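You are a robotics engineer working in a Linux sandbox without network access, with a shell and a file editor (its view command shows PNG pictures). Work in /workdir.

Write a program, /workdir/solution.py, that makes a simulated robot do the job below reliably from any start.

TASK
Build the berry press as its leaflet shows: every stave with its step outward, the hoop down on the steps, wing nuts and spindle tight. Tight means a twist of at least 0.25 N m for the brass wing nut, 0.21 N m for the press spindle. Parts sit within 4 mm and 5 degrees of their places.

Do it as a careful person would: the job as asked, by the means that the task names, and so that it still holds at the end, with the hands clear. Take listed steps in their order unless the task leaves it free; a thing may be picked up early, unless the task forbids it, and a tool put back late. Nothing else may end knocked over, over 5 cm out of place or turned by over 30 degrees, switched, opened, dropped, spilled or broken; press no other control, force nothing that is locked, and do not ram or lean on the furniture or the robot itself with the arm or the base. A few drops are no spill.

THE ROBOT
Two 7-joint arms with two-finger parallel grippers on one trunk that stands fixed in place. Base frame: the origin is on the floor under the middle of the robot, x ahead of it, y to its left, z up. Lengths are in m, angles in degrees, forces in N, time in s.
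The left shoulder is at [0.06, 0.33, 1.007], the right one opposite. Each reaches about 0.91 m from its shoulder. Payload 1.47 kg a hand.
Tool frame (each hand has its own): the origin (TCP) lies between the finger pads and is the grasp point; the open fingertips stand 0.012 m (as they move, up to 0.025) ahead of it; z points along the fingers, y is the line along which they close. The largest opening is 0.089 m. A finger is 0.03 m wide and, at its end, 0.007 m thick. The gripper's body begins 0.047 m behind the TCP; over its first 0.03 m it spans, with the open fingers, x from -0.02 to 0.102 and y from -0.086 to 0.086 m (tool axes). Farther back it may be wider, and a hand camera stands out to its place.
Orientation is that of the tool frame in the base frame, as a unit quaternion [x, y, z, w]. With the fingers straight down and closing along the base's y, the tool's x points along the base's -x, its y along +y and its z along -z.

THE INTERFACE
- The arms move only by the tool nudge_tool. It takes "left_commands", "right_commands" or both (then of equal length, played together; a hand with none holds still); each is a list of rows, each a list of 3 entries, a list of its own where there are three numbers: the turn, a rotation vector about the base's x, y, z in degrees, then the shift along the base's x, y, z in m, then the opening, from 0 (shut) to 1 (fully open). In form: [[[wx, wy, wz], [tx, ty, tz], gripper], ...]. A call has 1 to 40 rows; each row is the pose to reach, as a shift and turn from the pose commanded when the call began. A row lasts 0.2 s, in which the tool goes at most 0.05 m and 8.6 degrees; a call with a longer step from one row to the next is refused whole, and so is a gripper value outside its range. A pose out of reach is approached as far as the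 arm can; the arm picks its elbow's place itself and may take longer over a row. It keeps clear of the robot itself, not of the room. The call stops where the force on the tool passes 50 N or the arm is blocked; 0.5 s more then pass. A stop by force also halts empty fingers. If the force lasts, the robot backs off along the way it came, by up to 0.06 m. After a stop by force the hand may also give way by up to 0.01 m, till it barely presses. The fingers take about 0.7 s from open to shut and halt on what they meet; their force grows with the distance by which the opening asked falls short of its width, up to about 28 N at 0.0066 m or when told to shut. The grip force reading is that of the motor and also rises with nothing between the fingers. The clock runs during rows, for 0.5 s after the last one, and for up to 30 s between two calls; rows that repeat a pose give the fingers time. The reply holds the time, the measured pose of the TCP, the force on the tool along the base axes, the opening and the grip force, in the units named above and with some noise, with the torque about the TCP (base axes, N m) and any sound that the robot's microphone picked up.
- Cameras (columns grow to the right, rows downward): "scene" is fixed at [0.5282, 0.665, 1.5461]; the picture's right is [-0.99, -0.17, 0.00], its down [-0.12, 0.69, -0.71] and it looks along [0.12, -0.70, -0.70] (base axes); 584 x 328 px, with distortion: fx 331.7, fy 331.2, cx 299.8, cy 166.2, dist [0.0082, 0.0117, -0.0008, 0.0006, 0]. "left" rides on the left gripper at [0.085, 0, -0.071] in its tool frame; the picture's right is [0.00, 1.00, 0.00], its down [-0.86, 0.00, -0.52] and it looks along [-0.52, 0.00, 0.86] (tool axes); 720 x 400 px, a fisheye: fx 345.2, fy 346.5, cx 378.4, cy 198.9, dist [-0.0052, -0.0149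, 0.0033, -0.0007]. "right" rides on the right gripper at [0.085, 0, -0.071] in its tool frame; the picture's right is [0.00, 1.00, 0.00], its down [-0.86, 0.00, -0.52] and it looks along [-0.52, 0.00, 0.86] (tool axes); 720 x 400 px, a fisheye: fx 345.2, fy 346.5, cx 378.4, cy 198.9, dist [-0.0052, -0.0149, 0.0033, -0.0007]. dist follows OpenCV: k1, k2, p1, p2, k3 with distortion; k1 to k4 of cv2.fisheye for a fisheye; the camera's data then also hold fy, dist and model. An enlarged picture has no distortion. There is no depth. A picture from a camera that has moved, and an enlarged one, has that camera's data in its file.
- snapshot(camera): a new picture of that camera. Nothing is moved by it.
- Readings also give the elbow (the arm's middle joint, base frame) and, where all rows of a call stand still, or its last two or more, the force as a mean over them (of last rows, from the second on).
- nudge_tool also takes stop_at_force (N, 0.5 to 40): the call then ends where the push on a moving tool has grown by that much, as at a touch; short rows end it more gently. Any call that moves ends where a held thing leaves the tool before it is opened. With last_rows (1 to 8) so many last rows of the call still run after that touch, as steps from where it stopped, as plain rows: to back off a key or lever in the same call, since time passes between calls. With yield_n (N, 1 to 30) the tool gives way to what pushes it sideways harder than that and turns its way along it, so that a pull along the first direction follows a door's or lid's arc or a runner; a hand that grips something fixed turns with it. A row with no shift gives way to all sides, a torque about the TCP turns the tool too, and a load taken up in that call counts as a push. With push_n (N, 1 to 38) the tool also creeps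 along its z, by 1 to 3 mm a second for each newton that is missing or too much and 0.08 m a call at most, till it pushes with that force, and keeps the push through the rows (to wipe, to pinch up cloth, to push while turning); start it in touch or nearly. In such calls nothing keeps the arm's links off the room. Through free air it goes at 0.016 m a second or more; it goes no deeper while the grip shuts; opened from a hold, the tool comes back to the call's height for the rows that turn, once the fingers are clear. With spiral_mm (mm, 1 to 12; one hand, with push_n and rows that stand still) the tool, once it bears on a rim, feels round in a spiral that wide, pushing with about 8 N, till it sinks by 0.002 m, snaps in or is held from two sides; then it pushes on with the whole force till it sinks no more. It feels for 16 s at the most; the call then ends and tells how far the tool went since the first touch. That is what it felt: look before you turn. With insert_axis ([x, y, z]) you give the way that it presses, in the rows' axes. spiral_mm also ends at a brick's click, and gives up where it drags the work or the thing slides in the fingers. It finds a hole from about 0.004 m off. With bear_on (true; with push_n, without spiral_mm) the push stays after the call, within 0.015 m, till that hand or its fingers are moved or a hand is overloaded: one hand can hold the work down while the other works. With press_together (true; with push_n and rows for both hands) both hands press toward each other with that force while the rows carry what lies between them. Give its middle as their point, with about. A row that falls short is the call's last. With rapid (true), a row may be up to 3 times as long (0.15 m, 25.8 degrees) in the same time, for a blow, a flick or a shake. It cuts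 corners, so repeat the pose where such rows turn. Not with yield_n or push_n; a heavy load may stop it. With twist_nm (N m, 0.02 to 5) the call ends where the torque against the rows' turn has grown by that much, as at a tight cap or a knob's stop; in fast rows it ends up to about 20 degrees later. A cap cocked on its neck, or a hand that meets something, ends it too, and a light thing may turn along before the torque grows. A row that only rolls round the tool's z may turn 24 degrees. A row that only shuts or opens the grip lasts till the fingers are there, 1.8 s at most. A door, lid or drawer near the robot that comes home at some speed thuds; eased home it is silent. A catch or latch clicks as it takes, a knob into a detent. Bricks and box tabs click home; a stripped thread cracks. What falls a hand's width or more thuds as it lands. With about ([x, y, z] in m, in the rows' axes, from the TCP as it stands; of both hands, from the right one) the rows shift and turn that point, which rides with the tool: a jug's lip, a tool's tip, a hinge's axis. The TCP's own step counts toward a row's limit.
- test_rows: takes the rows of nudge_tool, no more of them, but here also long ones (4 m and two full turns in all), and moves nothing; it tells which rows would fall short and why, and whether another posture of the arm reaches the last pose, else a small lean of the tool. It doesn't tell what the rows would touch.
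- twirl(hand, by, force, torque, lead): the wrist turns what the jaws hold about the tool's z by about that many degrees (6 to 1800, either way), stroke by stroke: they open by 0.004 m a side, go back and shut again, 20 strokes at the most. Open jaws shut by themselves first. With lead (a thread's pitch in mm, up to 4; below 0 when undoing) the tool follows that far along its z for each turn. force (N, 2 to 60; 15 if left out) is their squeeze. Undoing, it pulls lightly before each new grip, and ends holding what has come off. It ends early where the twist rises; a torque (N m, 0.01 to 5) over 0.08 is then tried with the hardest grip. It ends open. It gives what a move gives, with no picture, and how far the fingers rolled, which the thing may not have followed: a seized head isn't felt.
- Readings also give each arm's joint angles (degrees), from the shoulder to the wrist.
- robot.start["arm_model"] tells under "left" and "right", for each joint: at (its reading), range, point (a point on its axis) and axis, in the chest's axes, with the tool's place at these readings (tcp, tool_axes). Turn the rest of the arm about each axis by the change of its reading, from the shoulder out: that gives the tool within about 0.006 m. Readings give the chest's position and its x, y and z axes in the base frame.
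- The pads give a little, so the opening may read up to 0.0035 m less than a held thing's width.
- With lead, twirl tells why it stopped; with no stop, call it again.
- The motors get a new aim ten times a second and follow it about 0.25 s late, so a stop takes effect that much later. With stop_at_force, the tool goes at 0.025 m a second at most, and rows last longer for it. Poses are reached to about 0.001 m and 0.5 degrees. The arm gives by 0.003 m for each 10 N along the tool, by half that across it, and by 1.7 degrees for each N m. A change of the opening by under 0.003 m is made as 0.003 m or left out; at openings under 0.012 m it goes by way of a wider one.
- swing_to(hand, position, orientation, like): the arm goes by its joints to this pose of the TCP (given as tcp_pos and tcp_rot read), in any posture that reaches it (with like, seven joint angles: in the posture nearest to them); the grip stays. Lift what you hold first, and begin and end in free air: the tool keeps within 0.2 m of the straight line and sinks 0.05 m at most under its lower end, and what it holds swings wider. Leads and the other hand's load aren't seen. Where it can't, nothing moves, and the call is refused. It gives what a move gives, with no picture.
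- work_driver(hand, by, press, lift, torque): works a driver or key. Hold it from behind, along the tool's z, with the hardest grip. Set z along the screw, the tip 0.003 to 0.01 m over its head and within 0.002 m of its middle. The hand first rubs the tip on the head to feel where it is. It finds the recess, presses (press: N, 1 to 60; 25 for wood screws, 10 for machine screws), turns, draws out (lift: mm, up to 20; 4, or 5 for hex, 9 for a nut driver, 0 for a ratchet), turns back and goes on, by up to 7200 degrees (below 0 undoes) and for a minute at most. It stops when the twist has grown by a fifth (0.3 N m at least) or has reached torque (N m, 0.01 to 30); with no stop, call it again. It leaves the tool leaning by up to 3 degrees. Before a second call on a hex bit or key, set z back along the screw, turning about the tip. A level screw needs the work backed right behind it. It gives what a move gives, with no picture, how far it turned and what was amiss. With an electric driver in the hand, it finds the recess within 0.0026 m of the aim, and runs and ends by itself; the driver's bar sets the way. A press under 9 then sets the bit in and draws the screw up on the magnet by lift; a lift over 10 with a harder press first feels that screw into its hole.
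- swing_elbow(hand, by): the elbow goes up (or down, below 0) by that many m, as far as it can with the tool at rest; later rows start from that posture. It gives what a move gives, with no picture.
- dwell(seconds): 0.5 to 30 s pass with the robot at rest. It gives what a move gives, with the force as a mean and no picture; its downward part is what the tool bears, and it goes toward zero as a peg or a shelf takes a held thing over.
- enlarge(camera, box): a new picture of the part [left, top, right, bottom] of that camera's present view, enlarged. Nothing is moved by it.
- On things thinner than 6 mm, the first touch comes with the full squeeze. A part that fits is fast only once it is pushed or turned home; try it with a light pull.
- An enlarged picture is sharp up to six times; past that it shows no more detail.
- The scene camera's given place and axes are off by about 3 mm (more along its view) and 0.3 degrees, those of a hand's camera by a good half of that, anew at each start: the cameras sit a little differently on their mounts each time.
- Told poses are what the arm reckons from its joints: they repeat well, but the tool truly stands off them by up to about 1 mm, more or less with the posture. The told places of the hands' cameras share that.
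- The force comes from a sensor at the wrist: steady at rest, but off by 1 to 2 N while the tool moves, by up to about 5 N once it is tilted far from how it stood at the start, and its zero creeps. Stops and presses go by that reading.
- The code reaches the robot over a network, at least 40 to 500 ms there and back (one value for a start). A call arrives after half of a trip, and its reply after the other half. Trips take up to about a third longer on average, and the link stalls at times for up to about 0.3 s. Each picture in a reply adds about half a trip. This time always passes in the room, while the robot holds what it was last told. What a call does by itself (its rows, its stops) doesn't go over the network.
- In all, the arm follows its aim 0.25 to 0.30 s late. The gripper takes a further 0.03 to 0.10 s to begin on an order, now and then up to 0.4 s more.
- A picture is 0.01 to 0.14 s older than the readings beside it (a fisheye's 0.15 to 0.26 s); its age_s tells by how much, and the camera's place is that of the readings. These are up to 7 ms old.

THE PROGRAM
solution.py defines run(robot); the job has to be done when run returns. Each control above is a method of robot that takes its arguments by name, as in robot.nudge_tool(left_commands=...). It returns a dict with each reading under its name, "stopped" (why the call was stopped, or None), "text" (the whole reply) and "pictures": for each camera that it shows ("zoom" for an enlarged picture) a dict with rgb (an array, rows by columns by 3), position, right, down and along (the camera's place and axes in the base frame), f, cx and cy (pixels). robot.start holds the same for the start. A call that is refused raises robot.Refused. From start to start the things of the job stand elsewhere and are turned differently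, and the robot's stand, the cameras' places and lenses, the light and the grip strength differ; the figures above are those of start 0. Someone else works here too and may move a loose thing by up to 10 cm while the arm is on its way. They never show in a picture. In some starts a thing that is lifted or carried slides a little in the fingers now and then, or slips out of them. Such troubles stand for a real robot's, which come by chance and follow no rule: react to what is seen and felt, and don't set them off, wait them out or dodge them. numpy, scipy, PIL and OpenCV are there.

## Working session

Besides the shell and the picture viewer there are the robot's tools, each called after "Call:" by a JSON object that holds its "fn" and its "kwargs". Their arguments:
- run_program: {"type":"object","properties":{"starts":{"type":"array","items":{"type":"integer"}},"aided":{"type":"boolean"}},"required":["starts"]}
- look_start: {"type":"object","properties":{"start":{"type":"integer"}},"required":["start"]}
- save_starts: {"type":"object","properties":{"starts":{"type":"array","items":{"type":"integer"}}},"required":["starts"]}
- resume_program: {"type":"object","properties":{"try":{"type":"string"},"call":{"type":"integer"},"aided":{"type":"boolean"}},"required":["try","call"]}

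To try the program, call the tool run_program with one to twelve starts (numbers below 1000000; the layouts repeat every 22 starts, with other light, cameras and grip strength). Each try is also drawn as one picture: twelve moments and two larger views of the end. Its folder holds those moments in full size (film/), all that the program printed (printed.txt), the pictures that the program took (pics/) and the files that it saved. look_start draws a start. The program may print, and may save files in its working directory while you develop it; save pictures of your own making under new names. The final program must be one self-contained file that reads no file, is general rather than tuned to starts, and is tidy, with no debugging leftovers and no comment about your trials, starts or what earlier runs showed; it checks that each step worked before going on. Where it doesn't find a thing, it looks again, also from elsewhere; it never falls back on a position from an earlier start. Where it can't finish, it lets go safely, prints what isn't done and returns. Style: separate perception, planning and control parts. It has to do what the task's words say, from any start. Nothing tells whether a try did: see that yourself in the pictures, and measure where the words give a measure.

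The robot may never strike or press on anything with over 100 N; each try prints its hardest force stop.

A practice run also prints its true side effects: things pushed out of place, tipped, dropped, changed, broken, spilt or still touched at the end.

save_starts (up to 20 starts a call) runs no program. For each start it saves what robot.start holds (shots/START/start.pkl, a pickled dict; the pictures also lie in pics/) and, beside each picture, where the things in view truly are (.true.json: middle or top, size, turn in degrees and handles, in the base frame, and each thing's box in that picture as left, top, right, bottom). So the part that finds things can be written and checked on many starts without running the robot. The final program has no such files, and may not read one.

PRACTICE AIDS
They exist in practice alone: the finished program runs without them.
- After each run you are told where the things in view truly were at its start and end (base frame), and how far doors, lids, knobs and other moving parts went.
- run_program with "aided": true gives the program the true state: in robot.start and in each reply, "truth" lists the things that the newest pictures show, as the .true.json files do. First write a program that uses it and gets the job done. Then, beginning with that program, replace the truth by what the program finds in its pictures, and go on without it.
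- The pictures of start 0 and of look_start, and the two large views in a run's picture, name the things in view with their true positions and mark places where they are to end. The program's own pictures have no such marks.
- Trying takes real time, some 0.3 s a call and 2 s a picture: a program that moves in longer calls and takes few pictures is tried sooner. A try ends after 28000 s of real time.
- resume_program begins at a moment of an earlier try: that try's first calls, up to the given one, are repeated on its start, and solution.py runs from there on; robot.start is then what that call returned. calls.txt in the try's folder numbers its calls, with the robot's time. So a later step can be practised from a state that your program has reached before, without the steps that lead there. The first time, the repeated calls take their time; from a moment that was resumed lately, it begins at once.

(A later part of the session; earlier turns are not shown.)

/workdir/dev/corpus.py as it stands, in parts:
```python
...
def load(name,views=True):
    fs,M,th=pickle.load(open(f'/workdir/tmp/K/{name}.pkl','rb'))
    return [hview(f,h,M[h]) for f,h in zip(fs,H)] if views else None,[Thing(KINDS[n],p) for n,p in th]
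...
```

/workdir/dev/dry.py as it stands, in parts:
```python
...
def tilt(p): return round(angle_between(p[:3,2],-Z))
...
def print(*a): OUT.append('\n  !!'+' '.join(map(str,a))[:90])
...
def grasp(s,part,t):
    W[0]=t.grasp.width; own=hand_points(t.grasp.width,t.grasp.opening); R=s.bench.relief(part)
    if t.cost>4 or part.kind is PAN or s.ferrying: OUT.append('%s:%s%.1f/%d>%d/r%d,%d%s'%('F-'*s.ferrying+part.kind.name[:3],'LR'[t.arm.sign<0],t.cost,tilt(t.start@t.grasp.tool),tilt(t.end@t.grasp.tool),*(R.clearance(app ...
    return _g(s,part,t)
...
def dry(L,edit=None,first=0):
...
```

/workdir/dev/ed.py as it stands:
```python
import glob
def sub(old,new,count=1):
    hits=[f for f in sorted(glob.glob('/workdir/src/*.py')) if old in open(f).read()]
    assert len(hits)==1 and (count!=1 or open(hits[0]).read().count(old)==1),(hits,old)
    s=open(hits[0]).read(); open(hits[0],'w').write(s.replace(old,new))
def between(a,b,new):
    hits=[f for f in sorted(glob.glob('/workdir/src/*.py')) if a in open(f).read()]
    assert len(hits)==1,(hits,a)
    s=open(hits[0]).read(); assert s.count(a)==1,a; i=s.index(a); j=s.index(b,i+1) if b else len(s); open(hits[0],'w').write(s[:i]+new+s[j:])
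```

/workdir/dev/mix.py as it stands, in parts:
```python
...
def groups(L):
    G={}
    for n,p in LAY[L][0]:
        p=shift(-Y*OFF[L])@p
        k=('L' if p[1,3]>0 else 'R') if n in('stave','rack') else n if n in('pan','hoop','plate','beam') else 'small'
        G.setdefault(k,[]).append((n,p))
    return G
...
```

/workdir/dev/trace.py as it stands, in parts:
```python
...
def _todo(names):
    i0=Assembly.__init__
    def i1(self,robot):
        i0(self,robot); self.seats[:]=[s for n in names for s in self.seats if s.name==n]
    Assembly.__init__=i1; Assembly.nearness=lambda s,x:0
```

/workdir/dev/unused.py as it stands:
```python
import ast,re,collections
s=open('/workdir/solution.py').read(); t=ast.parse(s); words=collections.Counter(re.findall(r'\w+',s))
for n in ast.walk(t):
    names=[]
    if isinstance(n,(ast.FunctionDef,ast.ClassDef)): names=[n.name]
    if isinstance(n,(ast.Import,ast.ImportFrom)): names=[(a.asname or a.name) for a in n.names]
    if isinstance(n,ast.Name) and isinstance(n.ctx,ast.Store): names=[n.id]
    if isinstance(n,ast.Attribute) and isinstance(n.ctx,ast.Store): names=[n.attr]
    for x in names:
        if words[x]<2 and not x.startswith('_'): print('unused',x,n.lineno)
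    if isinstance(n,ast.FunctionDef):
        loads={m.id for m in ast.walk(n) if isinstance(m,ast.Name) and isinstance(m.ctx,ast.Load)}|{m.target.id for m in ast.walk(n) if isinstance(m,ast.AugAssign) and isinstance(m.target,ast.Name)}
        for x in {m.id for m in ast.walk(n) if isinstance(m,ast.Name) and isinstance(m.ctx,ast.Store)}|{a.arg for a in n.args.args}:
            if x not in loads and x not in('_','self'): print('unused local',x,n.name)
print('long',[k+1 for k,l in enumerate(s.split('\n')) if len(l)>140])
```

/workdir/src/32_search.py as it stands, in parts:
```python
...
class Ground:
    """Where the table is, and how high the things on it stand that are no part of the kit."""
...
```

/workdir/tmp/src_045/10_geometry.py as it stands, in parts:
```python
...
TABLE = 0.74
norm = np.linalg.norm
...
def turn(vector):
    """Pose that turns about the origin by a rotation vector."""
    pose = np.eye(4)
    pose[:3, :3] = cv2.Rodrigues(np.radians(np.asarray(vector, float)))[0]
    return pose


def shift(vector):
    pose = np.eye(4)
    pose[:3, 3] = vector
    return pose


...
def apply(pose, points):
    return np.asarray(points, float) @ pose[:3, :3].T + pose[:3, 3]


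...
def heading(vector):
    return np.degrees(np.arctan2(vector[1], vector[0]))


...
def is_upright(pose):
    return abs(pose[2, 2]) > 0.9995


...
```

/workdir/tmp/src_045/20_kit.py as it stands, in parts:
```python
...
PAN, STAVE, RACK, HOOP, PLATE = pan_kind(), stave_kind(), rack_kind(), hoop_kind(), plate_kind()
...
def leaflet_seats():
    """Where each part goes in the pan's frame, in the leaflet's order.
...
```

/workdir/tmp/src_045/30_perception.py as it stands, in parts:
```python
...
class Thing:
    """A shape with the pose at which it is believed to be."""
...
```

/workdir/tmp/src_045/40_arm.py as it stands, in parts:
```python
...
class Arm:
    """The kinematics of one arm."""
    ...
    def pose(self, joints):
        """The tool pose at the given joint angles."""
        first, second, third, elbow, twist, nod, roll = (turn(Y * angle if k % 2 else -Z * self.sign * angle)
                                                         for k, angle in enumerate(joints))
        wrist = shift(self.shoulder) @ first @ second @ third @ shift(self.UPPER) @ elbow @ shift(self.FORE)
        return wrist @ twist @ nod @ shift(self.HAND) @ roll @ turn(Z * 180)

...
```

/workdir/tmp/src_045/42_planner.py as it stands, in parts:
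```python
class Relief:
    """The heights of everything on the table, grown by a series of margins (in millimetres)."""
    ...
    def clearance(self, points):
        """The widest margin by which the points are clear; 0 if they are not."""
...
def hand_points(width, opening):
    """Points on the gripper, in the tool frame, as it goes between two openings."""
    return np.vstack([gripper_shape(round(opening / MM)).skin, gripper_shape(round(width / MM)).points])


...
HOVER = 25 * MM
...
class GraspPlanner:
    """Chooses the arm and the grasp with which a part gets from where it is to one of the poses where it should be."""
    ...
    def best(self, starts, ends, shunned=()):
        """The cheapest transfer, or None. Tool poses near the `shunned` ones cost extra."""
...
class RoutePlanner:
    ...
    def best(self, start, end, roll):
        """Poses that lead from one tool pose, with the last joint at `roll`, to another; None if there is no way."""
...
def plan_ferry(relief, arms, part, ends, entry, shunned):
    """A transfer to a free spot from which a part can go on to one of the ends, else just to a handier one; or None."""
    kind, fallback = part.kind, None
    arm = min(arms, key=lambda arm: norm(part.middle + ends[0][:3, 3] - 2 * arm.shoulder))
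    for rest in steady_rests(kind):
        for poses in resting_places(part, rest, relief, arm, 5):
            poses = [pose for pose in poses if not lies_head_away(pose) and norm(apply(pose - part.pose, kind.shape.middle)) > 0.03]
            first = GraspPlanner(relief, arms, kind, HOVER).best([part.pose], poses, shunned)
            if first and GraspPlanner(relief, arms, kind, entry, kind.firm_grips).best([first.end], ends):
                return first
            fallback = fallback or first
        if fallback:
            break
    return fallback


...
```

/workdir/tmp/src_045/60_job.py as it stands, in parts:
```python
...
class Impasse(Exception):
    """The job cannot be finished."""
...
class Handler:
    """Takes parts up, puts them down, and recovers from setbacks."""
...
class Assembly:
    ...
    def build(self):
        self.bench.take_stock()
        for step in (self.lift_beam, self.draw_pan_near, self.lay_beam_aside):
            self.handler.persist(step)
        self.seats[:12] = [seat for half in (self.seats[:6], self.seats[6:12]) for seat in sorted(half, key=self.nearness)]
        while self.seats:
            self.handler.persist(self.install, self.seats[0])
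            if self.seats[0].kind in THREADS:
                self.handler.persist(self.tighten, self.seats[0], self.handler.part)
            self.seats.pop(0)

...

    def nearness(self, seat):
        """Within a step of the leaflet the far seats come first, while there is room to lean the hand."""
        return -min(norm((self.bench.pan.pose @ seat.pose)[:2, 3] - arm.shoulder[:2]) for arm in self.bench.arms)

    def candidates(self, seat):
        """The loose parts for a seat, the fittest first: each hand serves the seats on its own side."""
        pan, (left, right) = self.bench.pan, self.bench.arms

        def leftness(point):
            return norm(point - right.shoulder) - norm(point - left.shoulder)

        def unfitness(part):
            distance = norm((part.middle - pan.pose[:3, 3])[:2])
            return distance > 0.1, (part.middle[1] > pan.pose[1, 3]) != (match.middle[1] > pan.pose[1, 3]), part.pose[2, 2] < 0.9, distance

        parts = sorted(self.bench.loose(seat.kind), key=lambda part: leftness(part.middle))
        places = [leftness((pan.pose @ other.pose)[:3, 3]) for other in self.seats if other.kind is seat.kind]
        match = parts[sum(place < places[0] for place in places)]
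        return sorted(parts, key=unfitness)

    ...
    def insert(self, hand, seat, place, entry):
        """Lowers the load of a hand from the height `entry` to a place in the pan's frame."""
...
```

```bash
cd /workdir && sleep 45; python - <<'EOF'
import re
R=[]
for l in open('tmp/mix_a.txt').readlines()+open('tmp/mix_b.txt').readlines():
    m=re.match(r'L(\d+) (\d+)s pan\((\d+), (-?\d+), (-?\d+)\) rod(\d+)',l)
    if m: R.append((*map(int,m.groups()),l))
print(len(R))
for key in (lambda r:-r[2],lambda r:r[4],lambda r:-r[5],lambda r:-r[1]):
    for r in sorted(R,key=key)[:3]: print(r[-1][:300].strip())
    print()
print(sum('push' in r[-1] for r in R),sum(bool(re.search(r'/r1,|/r\d+,1\b',r[-1])) for r in R),sum(bool(re.search(r'/r2,|/r\d+,2\b',r[-1])) for r in R))
EOF
```

```text
80
L1063 47s pan(653, -38, -72) rod654 pan:R2.3/15>15/r20,20 sta:L5.3/8>7/r5,3 sta:R4.2/15>15/r5,8 sta:R5.6/0>0/r20,2 win:R5.4/30>30/r20,5 F-win:R7.3/15>15/r8,20/w44 spi:R5.9/11>75/r20,8/w13
L1032 78s pan(652, -24, -64) rod673 pan:R3.0/15>15/r20,20 sta:L4.4/7>8/r5,5 sta:R8.9/30>30/r3,3 sta:R4.1/7>7/r5,5 sta:R5.4/0>0/r5,3 pla:R4.1/15>15/r20,5 F-win:R9.2/53>53/r20,20/w45 F-win:R12.8/0>67/r12,5/w44 F-win:R5.4/10>15/r5,20/w45 spi:R5.1/26>52/r8,5/w13
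L1073 43s pan(650, -60, -59) rod669 pan:R1.9/0>0/r20,20 sta:L4.3/7>8/r5,5 sta:R8.8/30>30/r5,2 sta:R4.0/7>7/r5,3 sta:R5.2/0>0/r5,3 win:R5.1/0>0/r5,5 F-spi:R22.6/53>53/r1,20/w25 spi:R5.7/18>67/r20,8/w13

L1046 31s pan(601, -33, -76) rod597 pan:R2.2/15>15/r20,20 sta:L5.3/7>7/r5,3 sta:R5.3/15>15/r5,5 pla:R4.2/15>15/r20,5 spi:R5.5/25>68/r20,8/w13
L1074 33s pan(602, 82, -72) rod652 pan:R5.0/30>30/r20,20 sta:L5.2/7>7/r5,3 sta:R6.0/0>0/r5,2 pla:R7.9/30>30/r20,2 win:R8.0/37>37/r5,5 spi:R6.0/11>75/r12,8/w13
L1063 47s pan(653, -38, -72) rod654 pan:R2.3/15>15/r20,20 sta:L5.3/8>7/r5,3 sta:R4.2/15>15/r5,8 sta:R5.6/0>0/r20,2 win:R5.4/30>30/r20,5 F-win:R7.3/15>15/r8,20/w44 spi:R5.9/11>75/r20,8/w13

L1072 44s pan(607, 68, -54) rod684 pan:R4.8/30>30/r20,20 sta:L4.9/7>8/r5,3 sta:L4.3/7>8/r5,5 pla:R4.1/15>15/r20,3 F-win:R5.4/7>8/r5,20/w45 spi:R11.1/31>68/r2,8/w13
L1020 34s pan(603, 74, -54) rod683 pan:R4.9/30>30/r20,20 sta:L5.0/7>8/r5,3 pla:R5.3/23>22/r20,3 win:R8.1/38>37/r8,5 spi:R6.0/26>60/r20,5/w13
L1036 32s pan(601, 73, -55) rod679 pan:R4.9/30>30/r20,20 sta:L5.1/8>7/r5,3 sta:L4.8/0>0/r5,3 win:R4.6/15>15/r12,5 spi:R6.4/12>75/r20,8/w13

L1032 78s pan(652, -24, -64) rod673 pan:R3.0/15>15/r20,20 sta:L4.4/7>8/r5,5 sta:R8.9/30>30/r3,3 sta:R4.1/7>7/r5,5 sta:R5.4/0>0/r5,3 pla:R4.1/15>15/r20,5 F-win:R9.2/53>53/r20,20/w45 F-win:R12.8/0>67/r12,5/w44 F-win:R5.4/10>15/r5,20/w45 spi:R5.1/26>52/r8,5/w13
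L1015 58s pan(602, 47, -54) rod672 pan:R2.9/15>15/r20,20 sta:L5.1/8>8/r5,3 F-win:R12.0/0>0/r2,20/w4 spi:R4.9/26>67/r20,8/w13
L1044 55s pan(603, 57, -58) rod669 pan:R4.9/30>30/r20,20 sta:L5.1/7>8/r3,5 sta:R5.4/0>0/r5,3 F-win:R10.4/45>45/r12,12/w44 F-win:R11.3/0>67/r12,8/w44 win:R15.1/23>15/r1,5 spi:R5.0/26>52/r8,5/w13

0 7 22
```

```bash
cd /workdir && cat > tmp/f1.py <<'EOF'
import sys; ARGS=sys.argv[1:]; sys.argv=['x']
exec(open('/workdir/dev/dry.py').read())
import builtins
th,inl,h=pickle.load(open('tmp/W_06.pkl','rb')); g=Ground.__new__(Ground); g.inland,g.heights=inl,h*0+TABLE
arms=[Arm(s,[0,0,1.007]) for s in('left','right')]; seats=leaflet_seats()[:12]
src=[shift([.58,y,TABLE])@turn(Z*a) for y in(-.3,.3) for a in(0,90,180,270)]
builtins.print([round(heading(s.pose[:3,3])) for s in seats])
for x,y in eval(ARGS[0]):
    row=[]
    for yaw in(-45,-55,-65,-72,-78,-84,-90):
        pan=Thing(PAN,shift([x,y,TABLE])@turn(Z*yaw)); T=[pan]; worst=(0,0,0)
        near=lambda s:-min(norm((pan.pose@s.pose)[:2,3]-a.shoulder[:2]) for a in arms)
        for s in sorted(seats[:6],key=near)+sorted(seats[6:],key=near):
            R_=Relief(g,T); t=GraspPlanner(R_,arms,STAVE,s.entry+HOVER,STAVE.firm_grips).best(src,[pan.pose@s.pose])
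            worst=max(worst,(t.cost,R_.clearance(apply(t.end@t.grasp.tool,hand_points(t.grasp.width,t.grasp.opening))),s.name[6:]) if t else (99,0,s.name[6:])); T.append(Thing(STAVE,pan.pose@s.pose))
        row.append('%d:%.0f/r%d/s%s'%(yaw,*worst))
    builtins.print(x,y,*row,flush=True)
EOF
export OMP_NUM_THREADS=1; (timeout 560 python tmp/f1.py "[(.6,y) for y in (-.07,0,.05,.09)]" > tmp/c0.txt 2>&1 & timeout 560 python tmp/f1.py "[(.66,y) for y in (-.07,-.02,.02,.058)]" > tmp/c1.txt 2>&1; wait); cat tmp/c0.txt tmp/c1.txt
```

```text
[105, 135, 165, -165, -135, -105, -75, -45, -15, 15, 45, 75]
0.6 -0.07 -45:3/r5/s10 -55:4/r3/s10 -65:3/r5/s3 -72:3/r3/s3 -78:3/r3/s3 -84:3/r5/s10 -90:3/r5/s10
0.6 0 -45:4/r3/s10 -55:4/r3/s10 -65:3/r5/s3 -72:3/r5/s3 -78:4/r3/s3 -84:3/r5/s3 -90:3/r5/s10
0.6 0.05 -45:3/r5/s3 -55:3/r5/s3 -65:3/r3/s3 -72:4/r5/s3 -78:4/r3/s3 -84:3/r5/s3 -90:3/r5/s3
0.6 0.09 -45:3/r3/s3 -55:3/r5/s3 -65:3/r5/s3 -72:4/r5/s3 -78:4/r3/s3 -84:3/r5/s3 -90:3/r5/s3
[105, 135, 165, -165, -135, -105, -75, -45, -15, 15, 45, 75]
0.66 -0.07 -45:5/r3/s12 -55:10/r1/s12 -65:4/r3/s3 -72:5/r2/s3 -78:5/r2/s3 -84:5/r2/s3 -90:7/r1/s3
0.66 -0.02 -45:99/r0/s12 -55:9/r3/s10 -65:10/r1/s12 -72:4/r3/s10 -78:5/r2/s10 -84:5/r2/s10 -90:7/r1/s3
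0.66 0.02 -45:9/r3/s10 -55:9/r3/s10 -65:99/r0/s12 -72:5/r3/s12 -78:5/r2/s10 -84:5/r2/s10 -90:4/r2/s10
0.66 0.058 -45:3/r5/s3 -55:9/r3/s10 -65:9/r3/s10 -72:99/r0/s12 -78:99/r0/s12 -84:99/r0/s12 -90:4/r2/s10
```

```bash
cd /workdir && sed -i 's/near=lambda s:.*/near=lambda s:-norm((pan.pose@s.pose)[:2,3]-arms[int(s.name[6:])>6].shoulder[:2])/' tmp/f1.py
export OMP_NUM_THREADS=1; (timeout 560 python tmp/f1.py "[(.6,y) for y in (-.07,0,.05,.09)]+[(.68,0)]" > tmp/c0.txt 2>&1 & timeout 560 python tmp/f1.py "[(.66,y) for y in (-.07,-.02,.02,.058)]+[(.68,.05)]" > tmp/c1.txt 2>&1; wait); cat tmp/c0.txt tmp/c1.txt
```

```text
[105, 135, 165, -165, -135, -105, -75, -45, -15, 15, 45, 75]
0.6 -0.07 -45:3/r5/s10 -55:4/r3/s10 -65:3/r5/s3 -72:3/r3/s3 -78:3/r3/s3 -84:3/r5/s10 -90:3/r5/s10
0.6 0 -45:4/r3/s10 -55:4/r3/s10 -65:3/r5/s3 -72:3/r5/s3 -78:4/r3/s3 -84:3/r5/s3 -90:3/r5/s10
0.6 0.05 -45:3/r5/s3 -55:3/r5/s3 -65:3/r3/s3 -72:4/r5/s3 -78:4/r3/s3 -84:3/r5/s3 -90:3/r5/s3
0.6 0.09 -45:3/r3/s3 -55:3/r5/s3 -65:3/r5/s3 -72:4/r5/s3 -78:4/r3/s3 -84:3/r5/s3 -90:3/r5/s3
0.68 0 -45:99/r0/s11 -55:10/r1/s12 -65:99/r0/s12 -72:99/r0/s12 -78:9/r3/s10 -84:5/r2/s10 -90:7/r1/s3
[105, 135, 165, -165, -135, -105, -75, -45, -15, 15, 45, 75]
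0.66 -0.07 -45:5/r3/s12 -55:10/r1/s12 -65:4/r3/s3 -72:5/r2/s3 -78:5/r2/s3 -84:5/r2/s3 -90:7/r1/s3
0.66 -0.02 -45:9/r3/s10 -55:9/r3/s10 -65:10/r1/s12 -72:4/r3/s10 -78:5/r2/s10 -84:5/r2/s10 -90:7/r1/s3
0.66 0.02 -45:9/r3/s10 -55:9/r3/s10 -65:9/r3/s10 -72:5/r3/s12 -78:5/r2/s10 -84:5/r2/s10 -90:4/r2/s10
0.66 0.058 -45:9/r3/s10 -55:9/r3/s10 -65:9/r3/s10 -72:9/r3/s10 -78:9/r3/s10 -84:9/r3/s10 -90:4/r2/s10
0.68 0.05 -45:99/r0/s11 -55:9/r3/s10 -65:10/r1/s12 -72:99/r0/s12 -78:99/r0/s12 -84:9/r3/s10 -90:9/r3/s10
```

```bash
cd /workdir && cat > tmp/e2.py <<'EOF'
import sys; sys.path.insert(0,'dev')
from ed import *
sub('''        self.seats[:12] = [seat for half in (self.seats[:6], self.seats[6:12]) for seat in sorted(half, key=self.nearness)]
''','''        self.seats[:12] = self.farthest_first(self.seats[:6]) + self.farthest_first(self.seats[6:12])
''')
between('''    def nearness(self, seat):''','''    def candidates(''','''    def farthest_first(self, seats):
        """The seats of one step of the leaflet, in the order that leaves the hand room to lean toward its shoulder."""
        places = apply(self.bench.pan.pose, [seat.pose[:3, 3] for seat in seats])
        distances = min((norm(places - arm.shoulder, axis=1) for arm in self.bench.arms), key=sum)
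        return [seats[k] for k in np.argsort(-distances)]

''')
EOF
python tmp/e2.py; sed -i 's/Assembly.nearness=lambda s,x:0/Assembly.farthest_first=lambda s,x:x/' dev/trace.py; sed -n 60,63p src/10_geometry.py; export OMP_NUM_THREADS=1;  (timeout 570 python dev/dry.py 446 0 2 4 6 8 10 12 14 16 18 20 > tmp/dry_a2.txt 2>&1 &  timeout 570 python dev/dry.py 1 3 5 7 9 11 13 15 17 19 21 > tmp/dry_b2.txt 2>&1; wait); cat tmp/dry_a2.txt tmp/dry_b2.txt | grep -c '^L';  diff <(cat tmp/dry_a.txt tmp/dry_b.txt | cut -d' ' -f1,3-) <(cat tmp/dry_a2.txt tmp/dry_b2.txt| cut -d' ' -f1,3-) | grep '^>' | cut -c1-260
```

```text
def apply(pose, points):
    return np.asarray(points, float) @ pose[:3, :3].T + pose[:3, 3]


23
> L446 pan(661, 58, -83) rod673 pan:R5.1/23>23/r20,8 sta:L5.5/8>8/r5,3 swing F-sta:R1.5/0>0/r5,20 F-sta:R2.5/22>23/r5,20 F-sta:R0.6/0>0/r20,20 
>  !!FAILED a step did not come off stave 12
> L2 pan(599, 39, -55) rod663 pan:R3.5/15>15/r20,20 sta:L5.0/8>8/r5,5 win:R4.1/0>0/r3,5 win:R9.7/23>22/r3,5 spi:R6.0/11>75/r20,8/w13
> L12 pan(603, 41, -55) rod668 pan:R4.9/30>30/r20,20 sta:L4.2/8>8/r5,5 win:R4.0/7>7/r5,5 spi:R5.9/26>60/r20,5/w13
```

```bash
cd /workdir && cat > tmp/e2.py <<'EOF'
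import sys; sys.path.insert(0,'dev')
from ed import *
sub('''            first = GraspPlanner(relief, arms, kind, HOVER).best([part.pose], poses, shunned)
            if first and GraspPlanner(relief, arms, kind, entry, kind.firm_grips).best([first.end], ends):
                return first
            fallback = fallback or first
''','''            first = aside.best([part.pose], poses, shunned)
            if first and onward.best([first.end], ends):
                return first
            fallback = fallback or first
            second = first and is_upright(rest) and onward.best(poses, ends)
            first = second and aside.best([part.pose], [second.start], shunned)
            if first:
                return first
''')
sub('''    kind, fallback = part.kind, None
''','''    kind, fallback = part.kind, None
    aside, onward = GraspPlanner(relief, arms, kind, HOVER), GraspPlanner(relief, arms, kind, entry, kind.firm_grips)
''')
EOF
python tmp/e2.py; export OMP_NUM_THREADS=1;  (timeout 570 python dev/dry.py 446 0 1  > tmp/c0.txt 2>&1 &  timeout 570 python dev/dry.py 1032 1044 9 16 > tmp/c1.txt 2>&1; wait); cat tmp/c0.txt tmp/c1.txt | cut -c1-360
```

```text
L446 215s pan(661, 58, -83) rod673 pan:R5.1/23>23/r20,8 sta:L5.5/8>8/r5,3 swing F-sta:R1.5/0>0/r5,20 F-sta:R2.5/22>23/r5,20 F-sta:R0.6/0>0/r20,20 
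  !!FAILED a step did not come off stave 12
L0 46s pan(599, -45, -54) rod635 pan:R4.7/15>15/r20,3 sta:L5.0/8>8/r5,3 sta:R5.2/0>0/r5,3 F-win:R9.1/38>38/r12,12/w44 F-win:R10.7/0>67/r12,12/w44 win:R6.2/25>0/r20,5 spi:R5.1/26>52/r8,5/w13
L1 48s pan(602, -46, -52) rod640 pan:R4.7/15>15/r20,3 sta:L4.9/7>7/r5,5 sta:R5.2/8>7/r5,3 F-win:R5.4/7>8/r5,20/w45 F-spi:R9.2/15>16/r12,20/w25 spi:R5.4/18>67/r20,8/w13
L1032 72s pan(652, -24, -64) rod673 pan:R3.0/15>15/r20,20 sta:L4.4/7>8/r5,5 sta:R8.9/30>30/r3,3 sta:R4.1/7>7/r5,5 sta:R5.4/0>0/r5,3 pla:R4.1/15>15/r20,5 F-win:R9.2/53>53/r20,20/w45 F-win:R12.8/0>67/r12,5/w44 F-win:R5.4/10>15/r5,20/w45 spi:R5.1/26>52/r8,5/w13
L1044 53s pan(603, 57, -58) rod669 pan:R4.9/30>30/r20,20 sta:L5.1/7>8/r3,5 sta:R5.4/0>0/r5,3 F-win:R10.4/45>45/r12,12/w44 F-win:R11.3/0>67/r12,8/w44 win:R15.1/23>15/r1,5 spi:R5.0/26>52/r8,5/w13
L9 38s pan(646, -45, -62) rod664 pan:R1.6/0>0/r20,20 sta:L4.3/8>7/r5,5 sta:R5.1/22>22/r5,8 sta:R5.4/0>0/r5,3 win:R5.3/15>15/r5,5 F-spi:R12.7/45>45/r5,20/w25 spi:R5.8/18>67/r20,8/w13
L16 41s pan(602, -75, -45) rod644 pan:R2.2/15>15/r20,20 sta:L4.8/7>7/r5,5 sta:L4.7/15>15/r20,3 sta:R5.2/8>7/r5,3 win:R6.4/30>30/r20,5 F-win:R7.4/15>15/r8,12/w44 spi:R5.8/11>75/r20,8/w13
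```

```bash
cd /workdir && sed -e 's/for yaw in(-45.*):/for yaw in(-78,-83):/' -e "s/; T.append(Thing/; builtins.print(s.name,t and ('LR'[t.arm.sign<0],round(t.cost,1),tilt(t.end@t.grasp.tool)),end=' '); T.append(Thing/" tmp/f1.py > tmp/f2.py; OMP_NUM_THREADS=1 python tmp/f2.py "[(.661,.058)]" | sed 's/np.float64//g'
```

```text
[105, 135, 165, -165, -135, -105, -75, -45, -15, 15, 45, 75]
stave 1 ('L', (0.8), 8) stave 2 ('L', (1.6), 0) stave 3 ('L', (3.7), 8) stave 4 ('L', (1.7), 8) stave 6 ('L', (0.6), 0) stave 5 ('L', (2.4), 0) stave 12 ('R', (4.2), 30) stave 11 ('R', (2.5), 15) stave 10 ('L', (8.7), 60) stave 9 ('R', (2.2), 0) stave 8 ('R', (1.7), 0) stave 7 ('L', (2.3), 0) stave 1 ('L', (0.8), 8) stave 2 ('L', (1.7), 0) stave 3 ('L', (3.3), 8) stave 4 ('L', (1.7), 8) stave 6 ('L', (0.6), 0) stave 5 ('L', (2.4), 0) stave 12 ('R', (3.6), 30) stave 11 ('R', (2.5), 15) stave 10 ('L', (8.8), 60) stave 9 ('R', (1.8), 8) stave 8 ('R', (1.8), 0) stave 7 ('L', (2.3), 0) 0.661 0.058 -78:9/r3/s10 -83:9/r3/s10
```

```bash
cd /workdir && cat > tmp/f3.py <<'EOF'
import sys; sys.argv=['x']
exec(open('/workdir/dev/dry.py').read())
import builtins
Handler.ferry=lambda *a:(_ for _ in ()).throw(Impasse('x'))
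A=dry(446); b=A.bench; s=A.seats[0]; builtins.print([x.name for x in A.seats],b.pan.pose[:3,3],heading(b.pan.pose[:3,0]),len(b.built))
src=[shift([.58,y,TABLE+.0])@turn(Z*a) for y in(-.45,) for a in(0,90,180,270)]
for name,T in (('all',b.things),('press',[b.pan,*b.built])):
    R_=Relief(b.ground,T); t=GraspPlanner(R_,b.arms,STAVE,s.entry+HOVER,STAVE.firm_grips).best(src,[b.pan.pose@s.pose]); builtins.print(name,t and (t.cost,tilt(t.end@t.grasp.tool),R_.clearance(apply(t.end@t.grasp.tool,hand_points(t.grasp.width,t.grasp.opening)))))
EOF
OMP_NUM_THREADS=1 python tmp/f3.py
```

```text
L446 24s pan(661, 58, -83) rod673 pan:R5.1/23>23/r20,8 sta:L5.5/8>8/r5,3 swing 
  !!FAILED x stave 12
['stave 12', 'stave 10', 'stave 9', 'stave 8', 'stave 7', 'hoop', 'plate', 'tube 1', 'tube 2', 'beam', 'wing nut 1', 'wing nut 2', 'spindle'] [0.66178362 0.05834153 0.74005168] -83.7112345182282 7
all None
press None
```

```bash
cd /workdir && cat > tmp/e2.py <<'EOF'
import sys; sys.path.insert(0,'dev')
from ed import *
between('''        """The seats of one step of the leaflet,''','''    def candidates(''','''        """The seats of one step of the leaflet, in the order that leaves the hand on their side room to lean toward its shoulder."""
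        pan = self.bench.pan.pose
        arm = max(self.bench.arms, key=lambda arm: arm.sign * sum((pan @ seat.pose - pan)[1, 3] for seat in seats))
        return sorted(seats, key=lambda seat: -norm((pan @ seat.pose)[:3, 3] - arm.shoulder))

''')
EOF
python tmp/e2.py; export OMP_NUM_THREADS=1;  (timeout 570 python dev/dry.py 446 0 2 4 6 8 10 12 14 16 18 > tmp/dry_a2.txt 2>&1 &  timeout 570 python dev/dry.py 1 3 5 7 9 11 13 15 17 19 21 20 > tmp/dry_b2.txt 2>&1; wait); cat tmp/dry_a2.txt tmp/dry_b2.txt | grep -c '^L';  diff <(cat tmp/dry_a.txt tmp/dry_b.txt | cut -d' ' -f1,3-|sort) <(cat tmp/dry_a2.txt tmp/dry_b2.txt| cut -d' ' -f1,3-|sort) | grep '^>' | cut -c1-260
```

```text
23
> L13 pan(598, 66, -53) rod678 pan:R4.8/30>30/r20,20 sta:L4.9/7>8/r5,3 sta:R5.4/0>0/r5,3 spi:R7.4/50>38/r5,8/w13
> L15 pan(604, -57, -49) rod644 pan:R3.2/7>7/r20,12 sta:L4.8/7>7/r5,3 sta:L4.2/0>0/r20,2 sta:R4.7/0>0/r8,3 spi:R6.0/26>60/r20,5/w13
> L16 pan(602, -75, -45) rod644 pan:R2.2/15>15/r20,20 sta:L4.8/7>7/r5,5 sta:L4.1/0>0/r5,3 sta:L4.7/15>15/r20,3 sta:R5.2/8>7/r5,3 win:R6.4/30>30/r20,5 F-win:R7.4/15>15/r8,12/w44 spi:R5.8/11>75/r20,8/w13
> L17 pan(602, 56, -55) rod674 pan:R4.9/30>30/r20,20 sta:L5.0/7>7/r3,5 sta:R5.3/0>0/r5,3 hoo:L5.1/30>30/r20,3 spi:R6.0/26>60/r20,5/w13
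> L18 pan(602, 58, -54) rod675 pan:R5.0/30>30/r20,20 sta:L5.0/8>7/r3,5 sta:R5.3/0>0/r5,3 win:L4.3/15>15/r3,5 spi:R4.8/26>68/r20,8/w13
> L446 pan(661, 58, -83) rod673 pan:R5.1/23>23/r20,8 sta:L5.5/8>8/r5,3 swing sta:R5.0/30>30/r5,5 sta:L9.5/60>60/r12,3 F-win:R4.4/0>0/r20,20/w45 spi:R4.9/25>67/r12,8/w13
> L6 pan(603, 59, -53) rod679 pan:R4.9/30>30/r20,20 sta:L5.0/7>7/r5,3 sta:R5.3/0>0/r5,3 spi:R5.6/25>68/r20,8/w13
> L8 pan(599, 51, -54) rod670 pan:R5.1/30>30/r20,12 sta:L5.0/7>8/r5,5 sta:R5.2/0>0/r5,3 spi:R6.5/23>75/r20,8/w13
```

```bash
cd /workdir && cp tmp/src_045/42_planner.py src/42_planner.py && diff -r src tmp/src_045 | grep '^<' | cut -c1-150; ./build.sh && python dev/unused.py && rm -rf tmp/src_047 && cp -r src tmp/src_047
```

```text
<         seen, brown, bare, foreign, white = np.zeros((5, *self.PATCH.size))
<                 brown += visible & (np.hypot(redness + 0.12 * light, yellowness + 0.12 * light) < 0.09)
<                 white += visible & (light > 0.25) & (redness + yellowness < -0.2) & (yellowness < 0.5 * redness)
<         wood = cv2.morphologyEx((brown >= 0.6 * seen).astype(np.uint8), cv2.MORPH_OPEN, disc(5)) * (seen > 0) | kit
<         bare = np.where(cv2.dilate(kit.astype(np.uint8), disc(12)), np.maximum(brown, bare), bare)
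<         self.seats[:12] = self.farthest_first(self.seats[:6]) + self.farthest_first(self.seats[6:12])
<     def farthest_first(self, seats):
<         """The seats of one step of the leaflet, in the order that leaves the hand on their side room to lean toward its shoulder."""
<         pan = self.bench.pan.pose
<         arm = max(self.bench.arms, key=lambda arm: arm.sign * sum((pan @ seat.pose - pan)[1, 3] for seat in seats))
<         return sorted(seats, key=lambda seat: -norm((pan @ seat.pose)[:3, 3] - arm.shoulder))
2426 solution.py
long []
```

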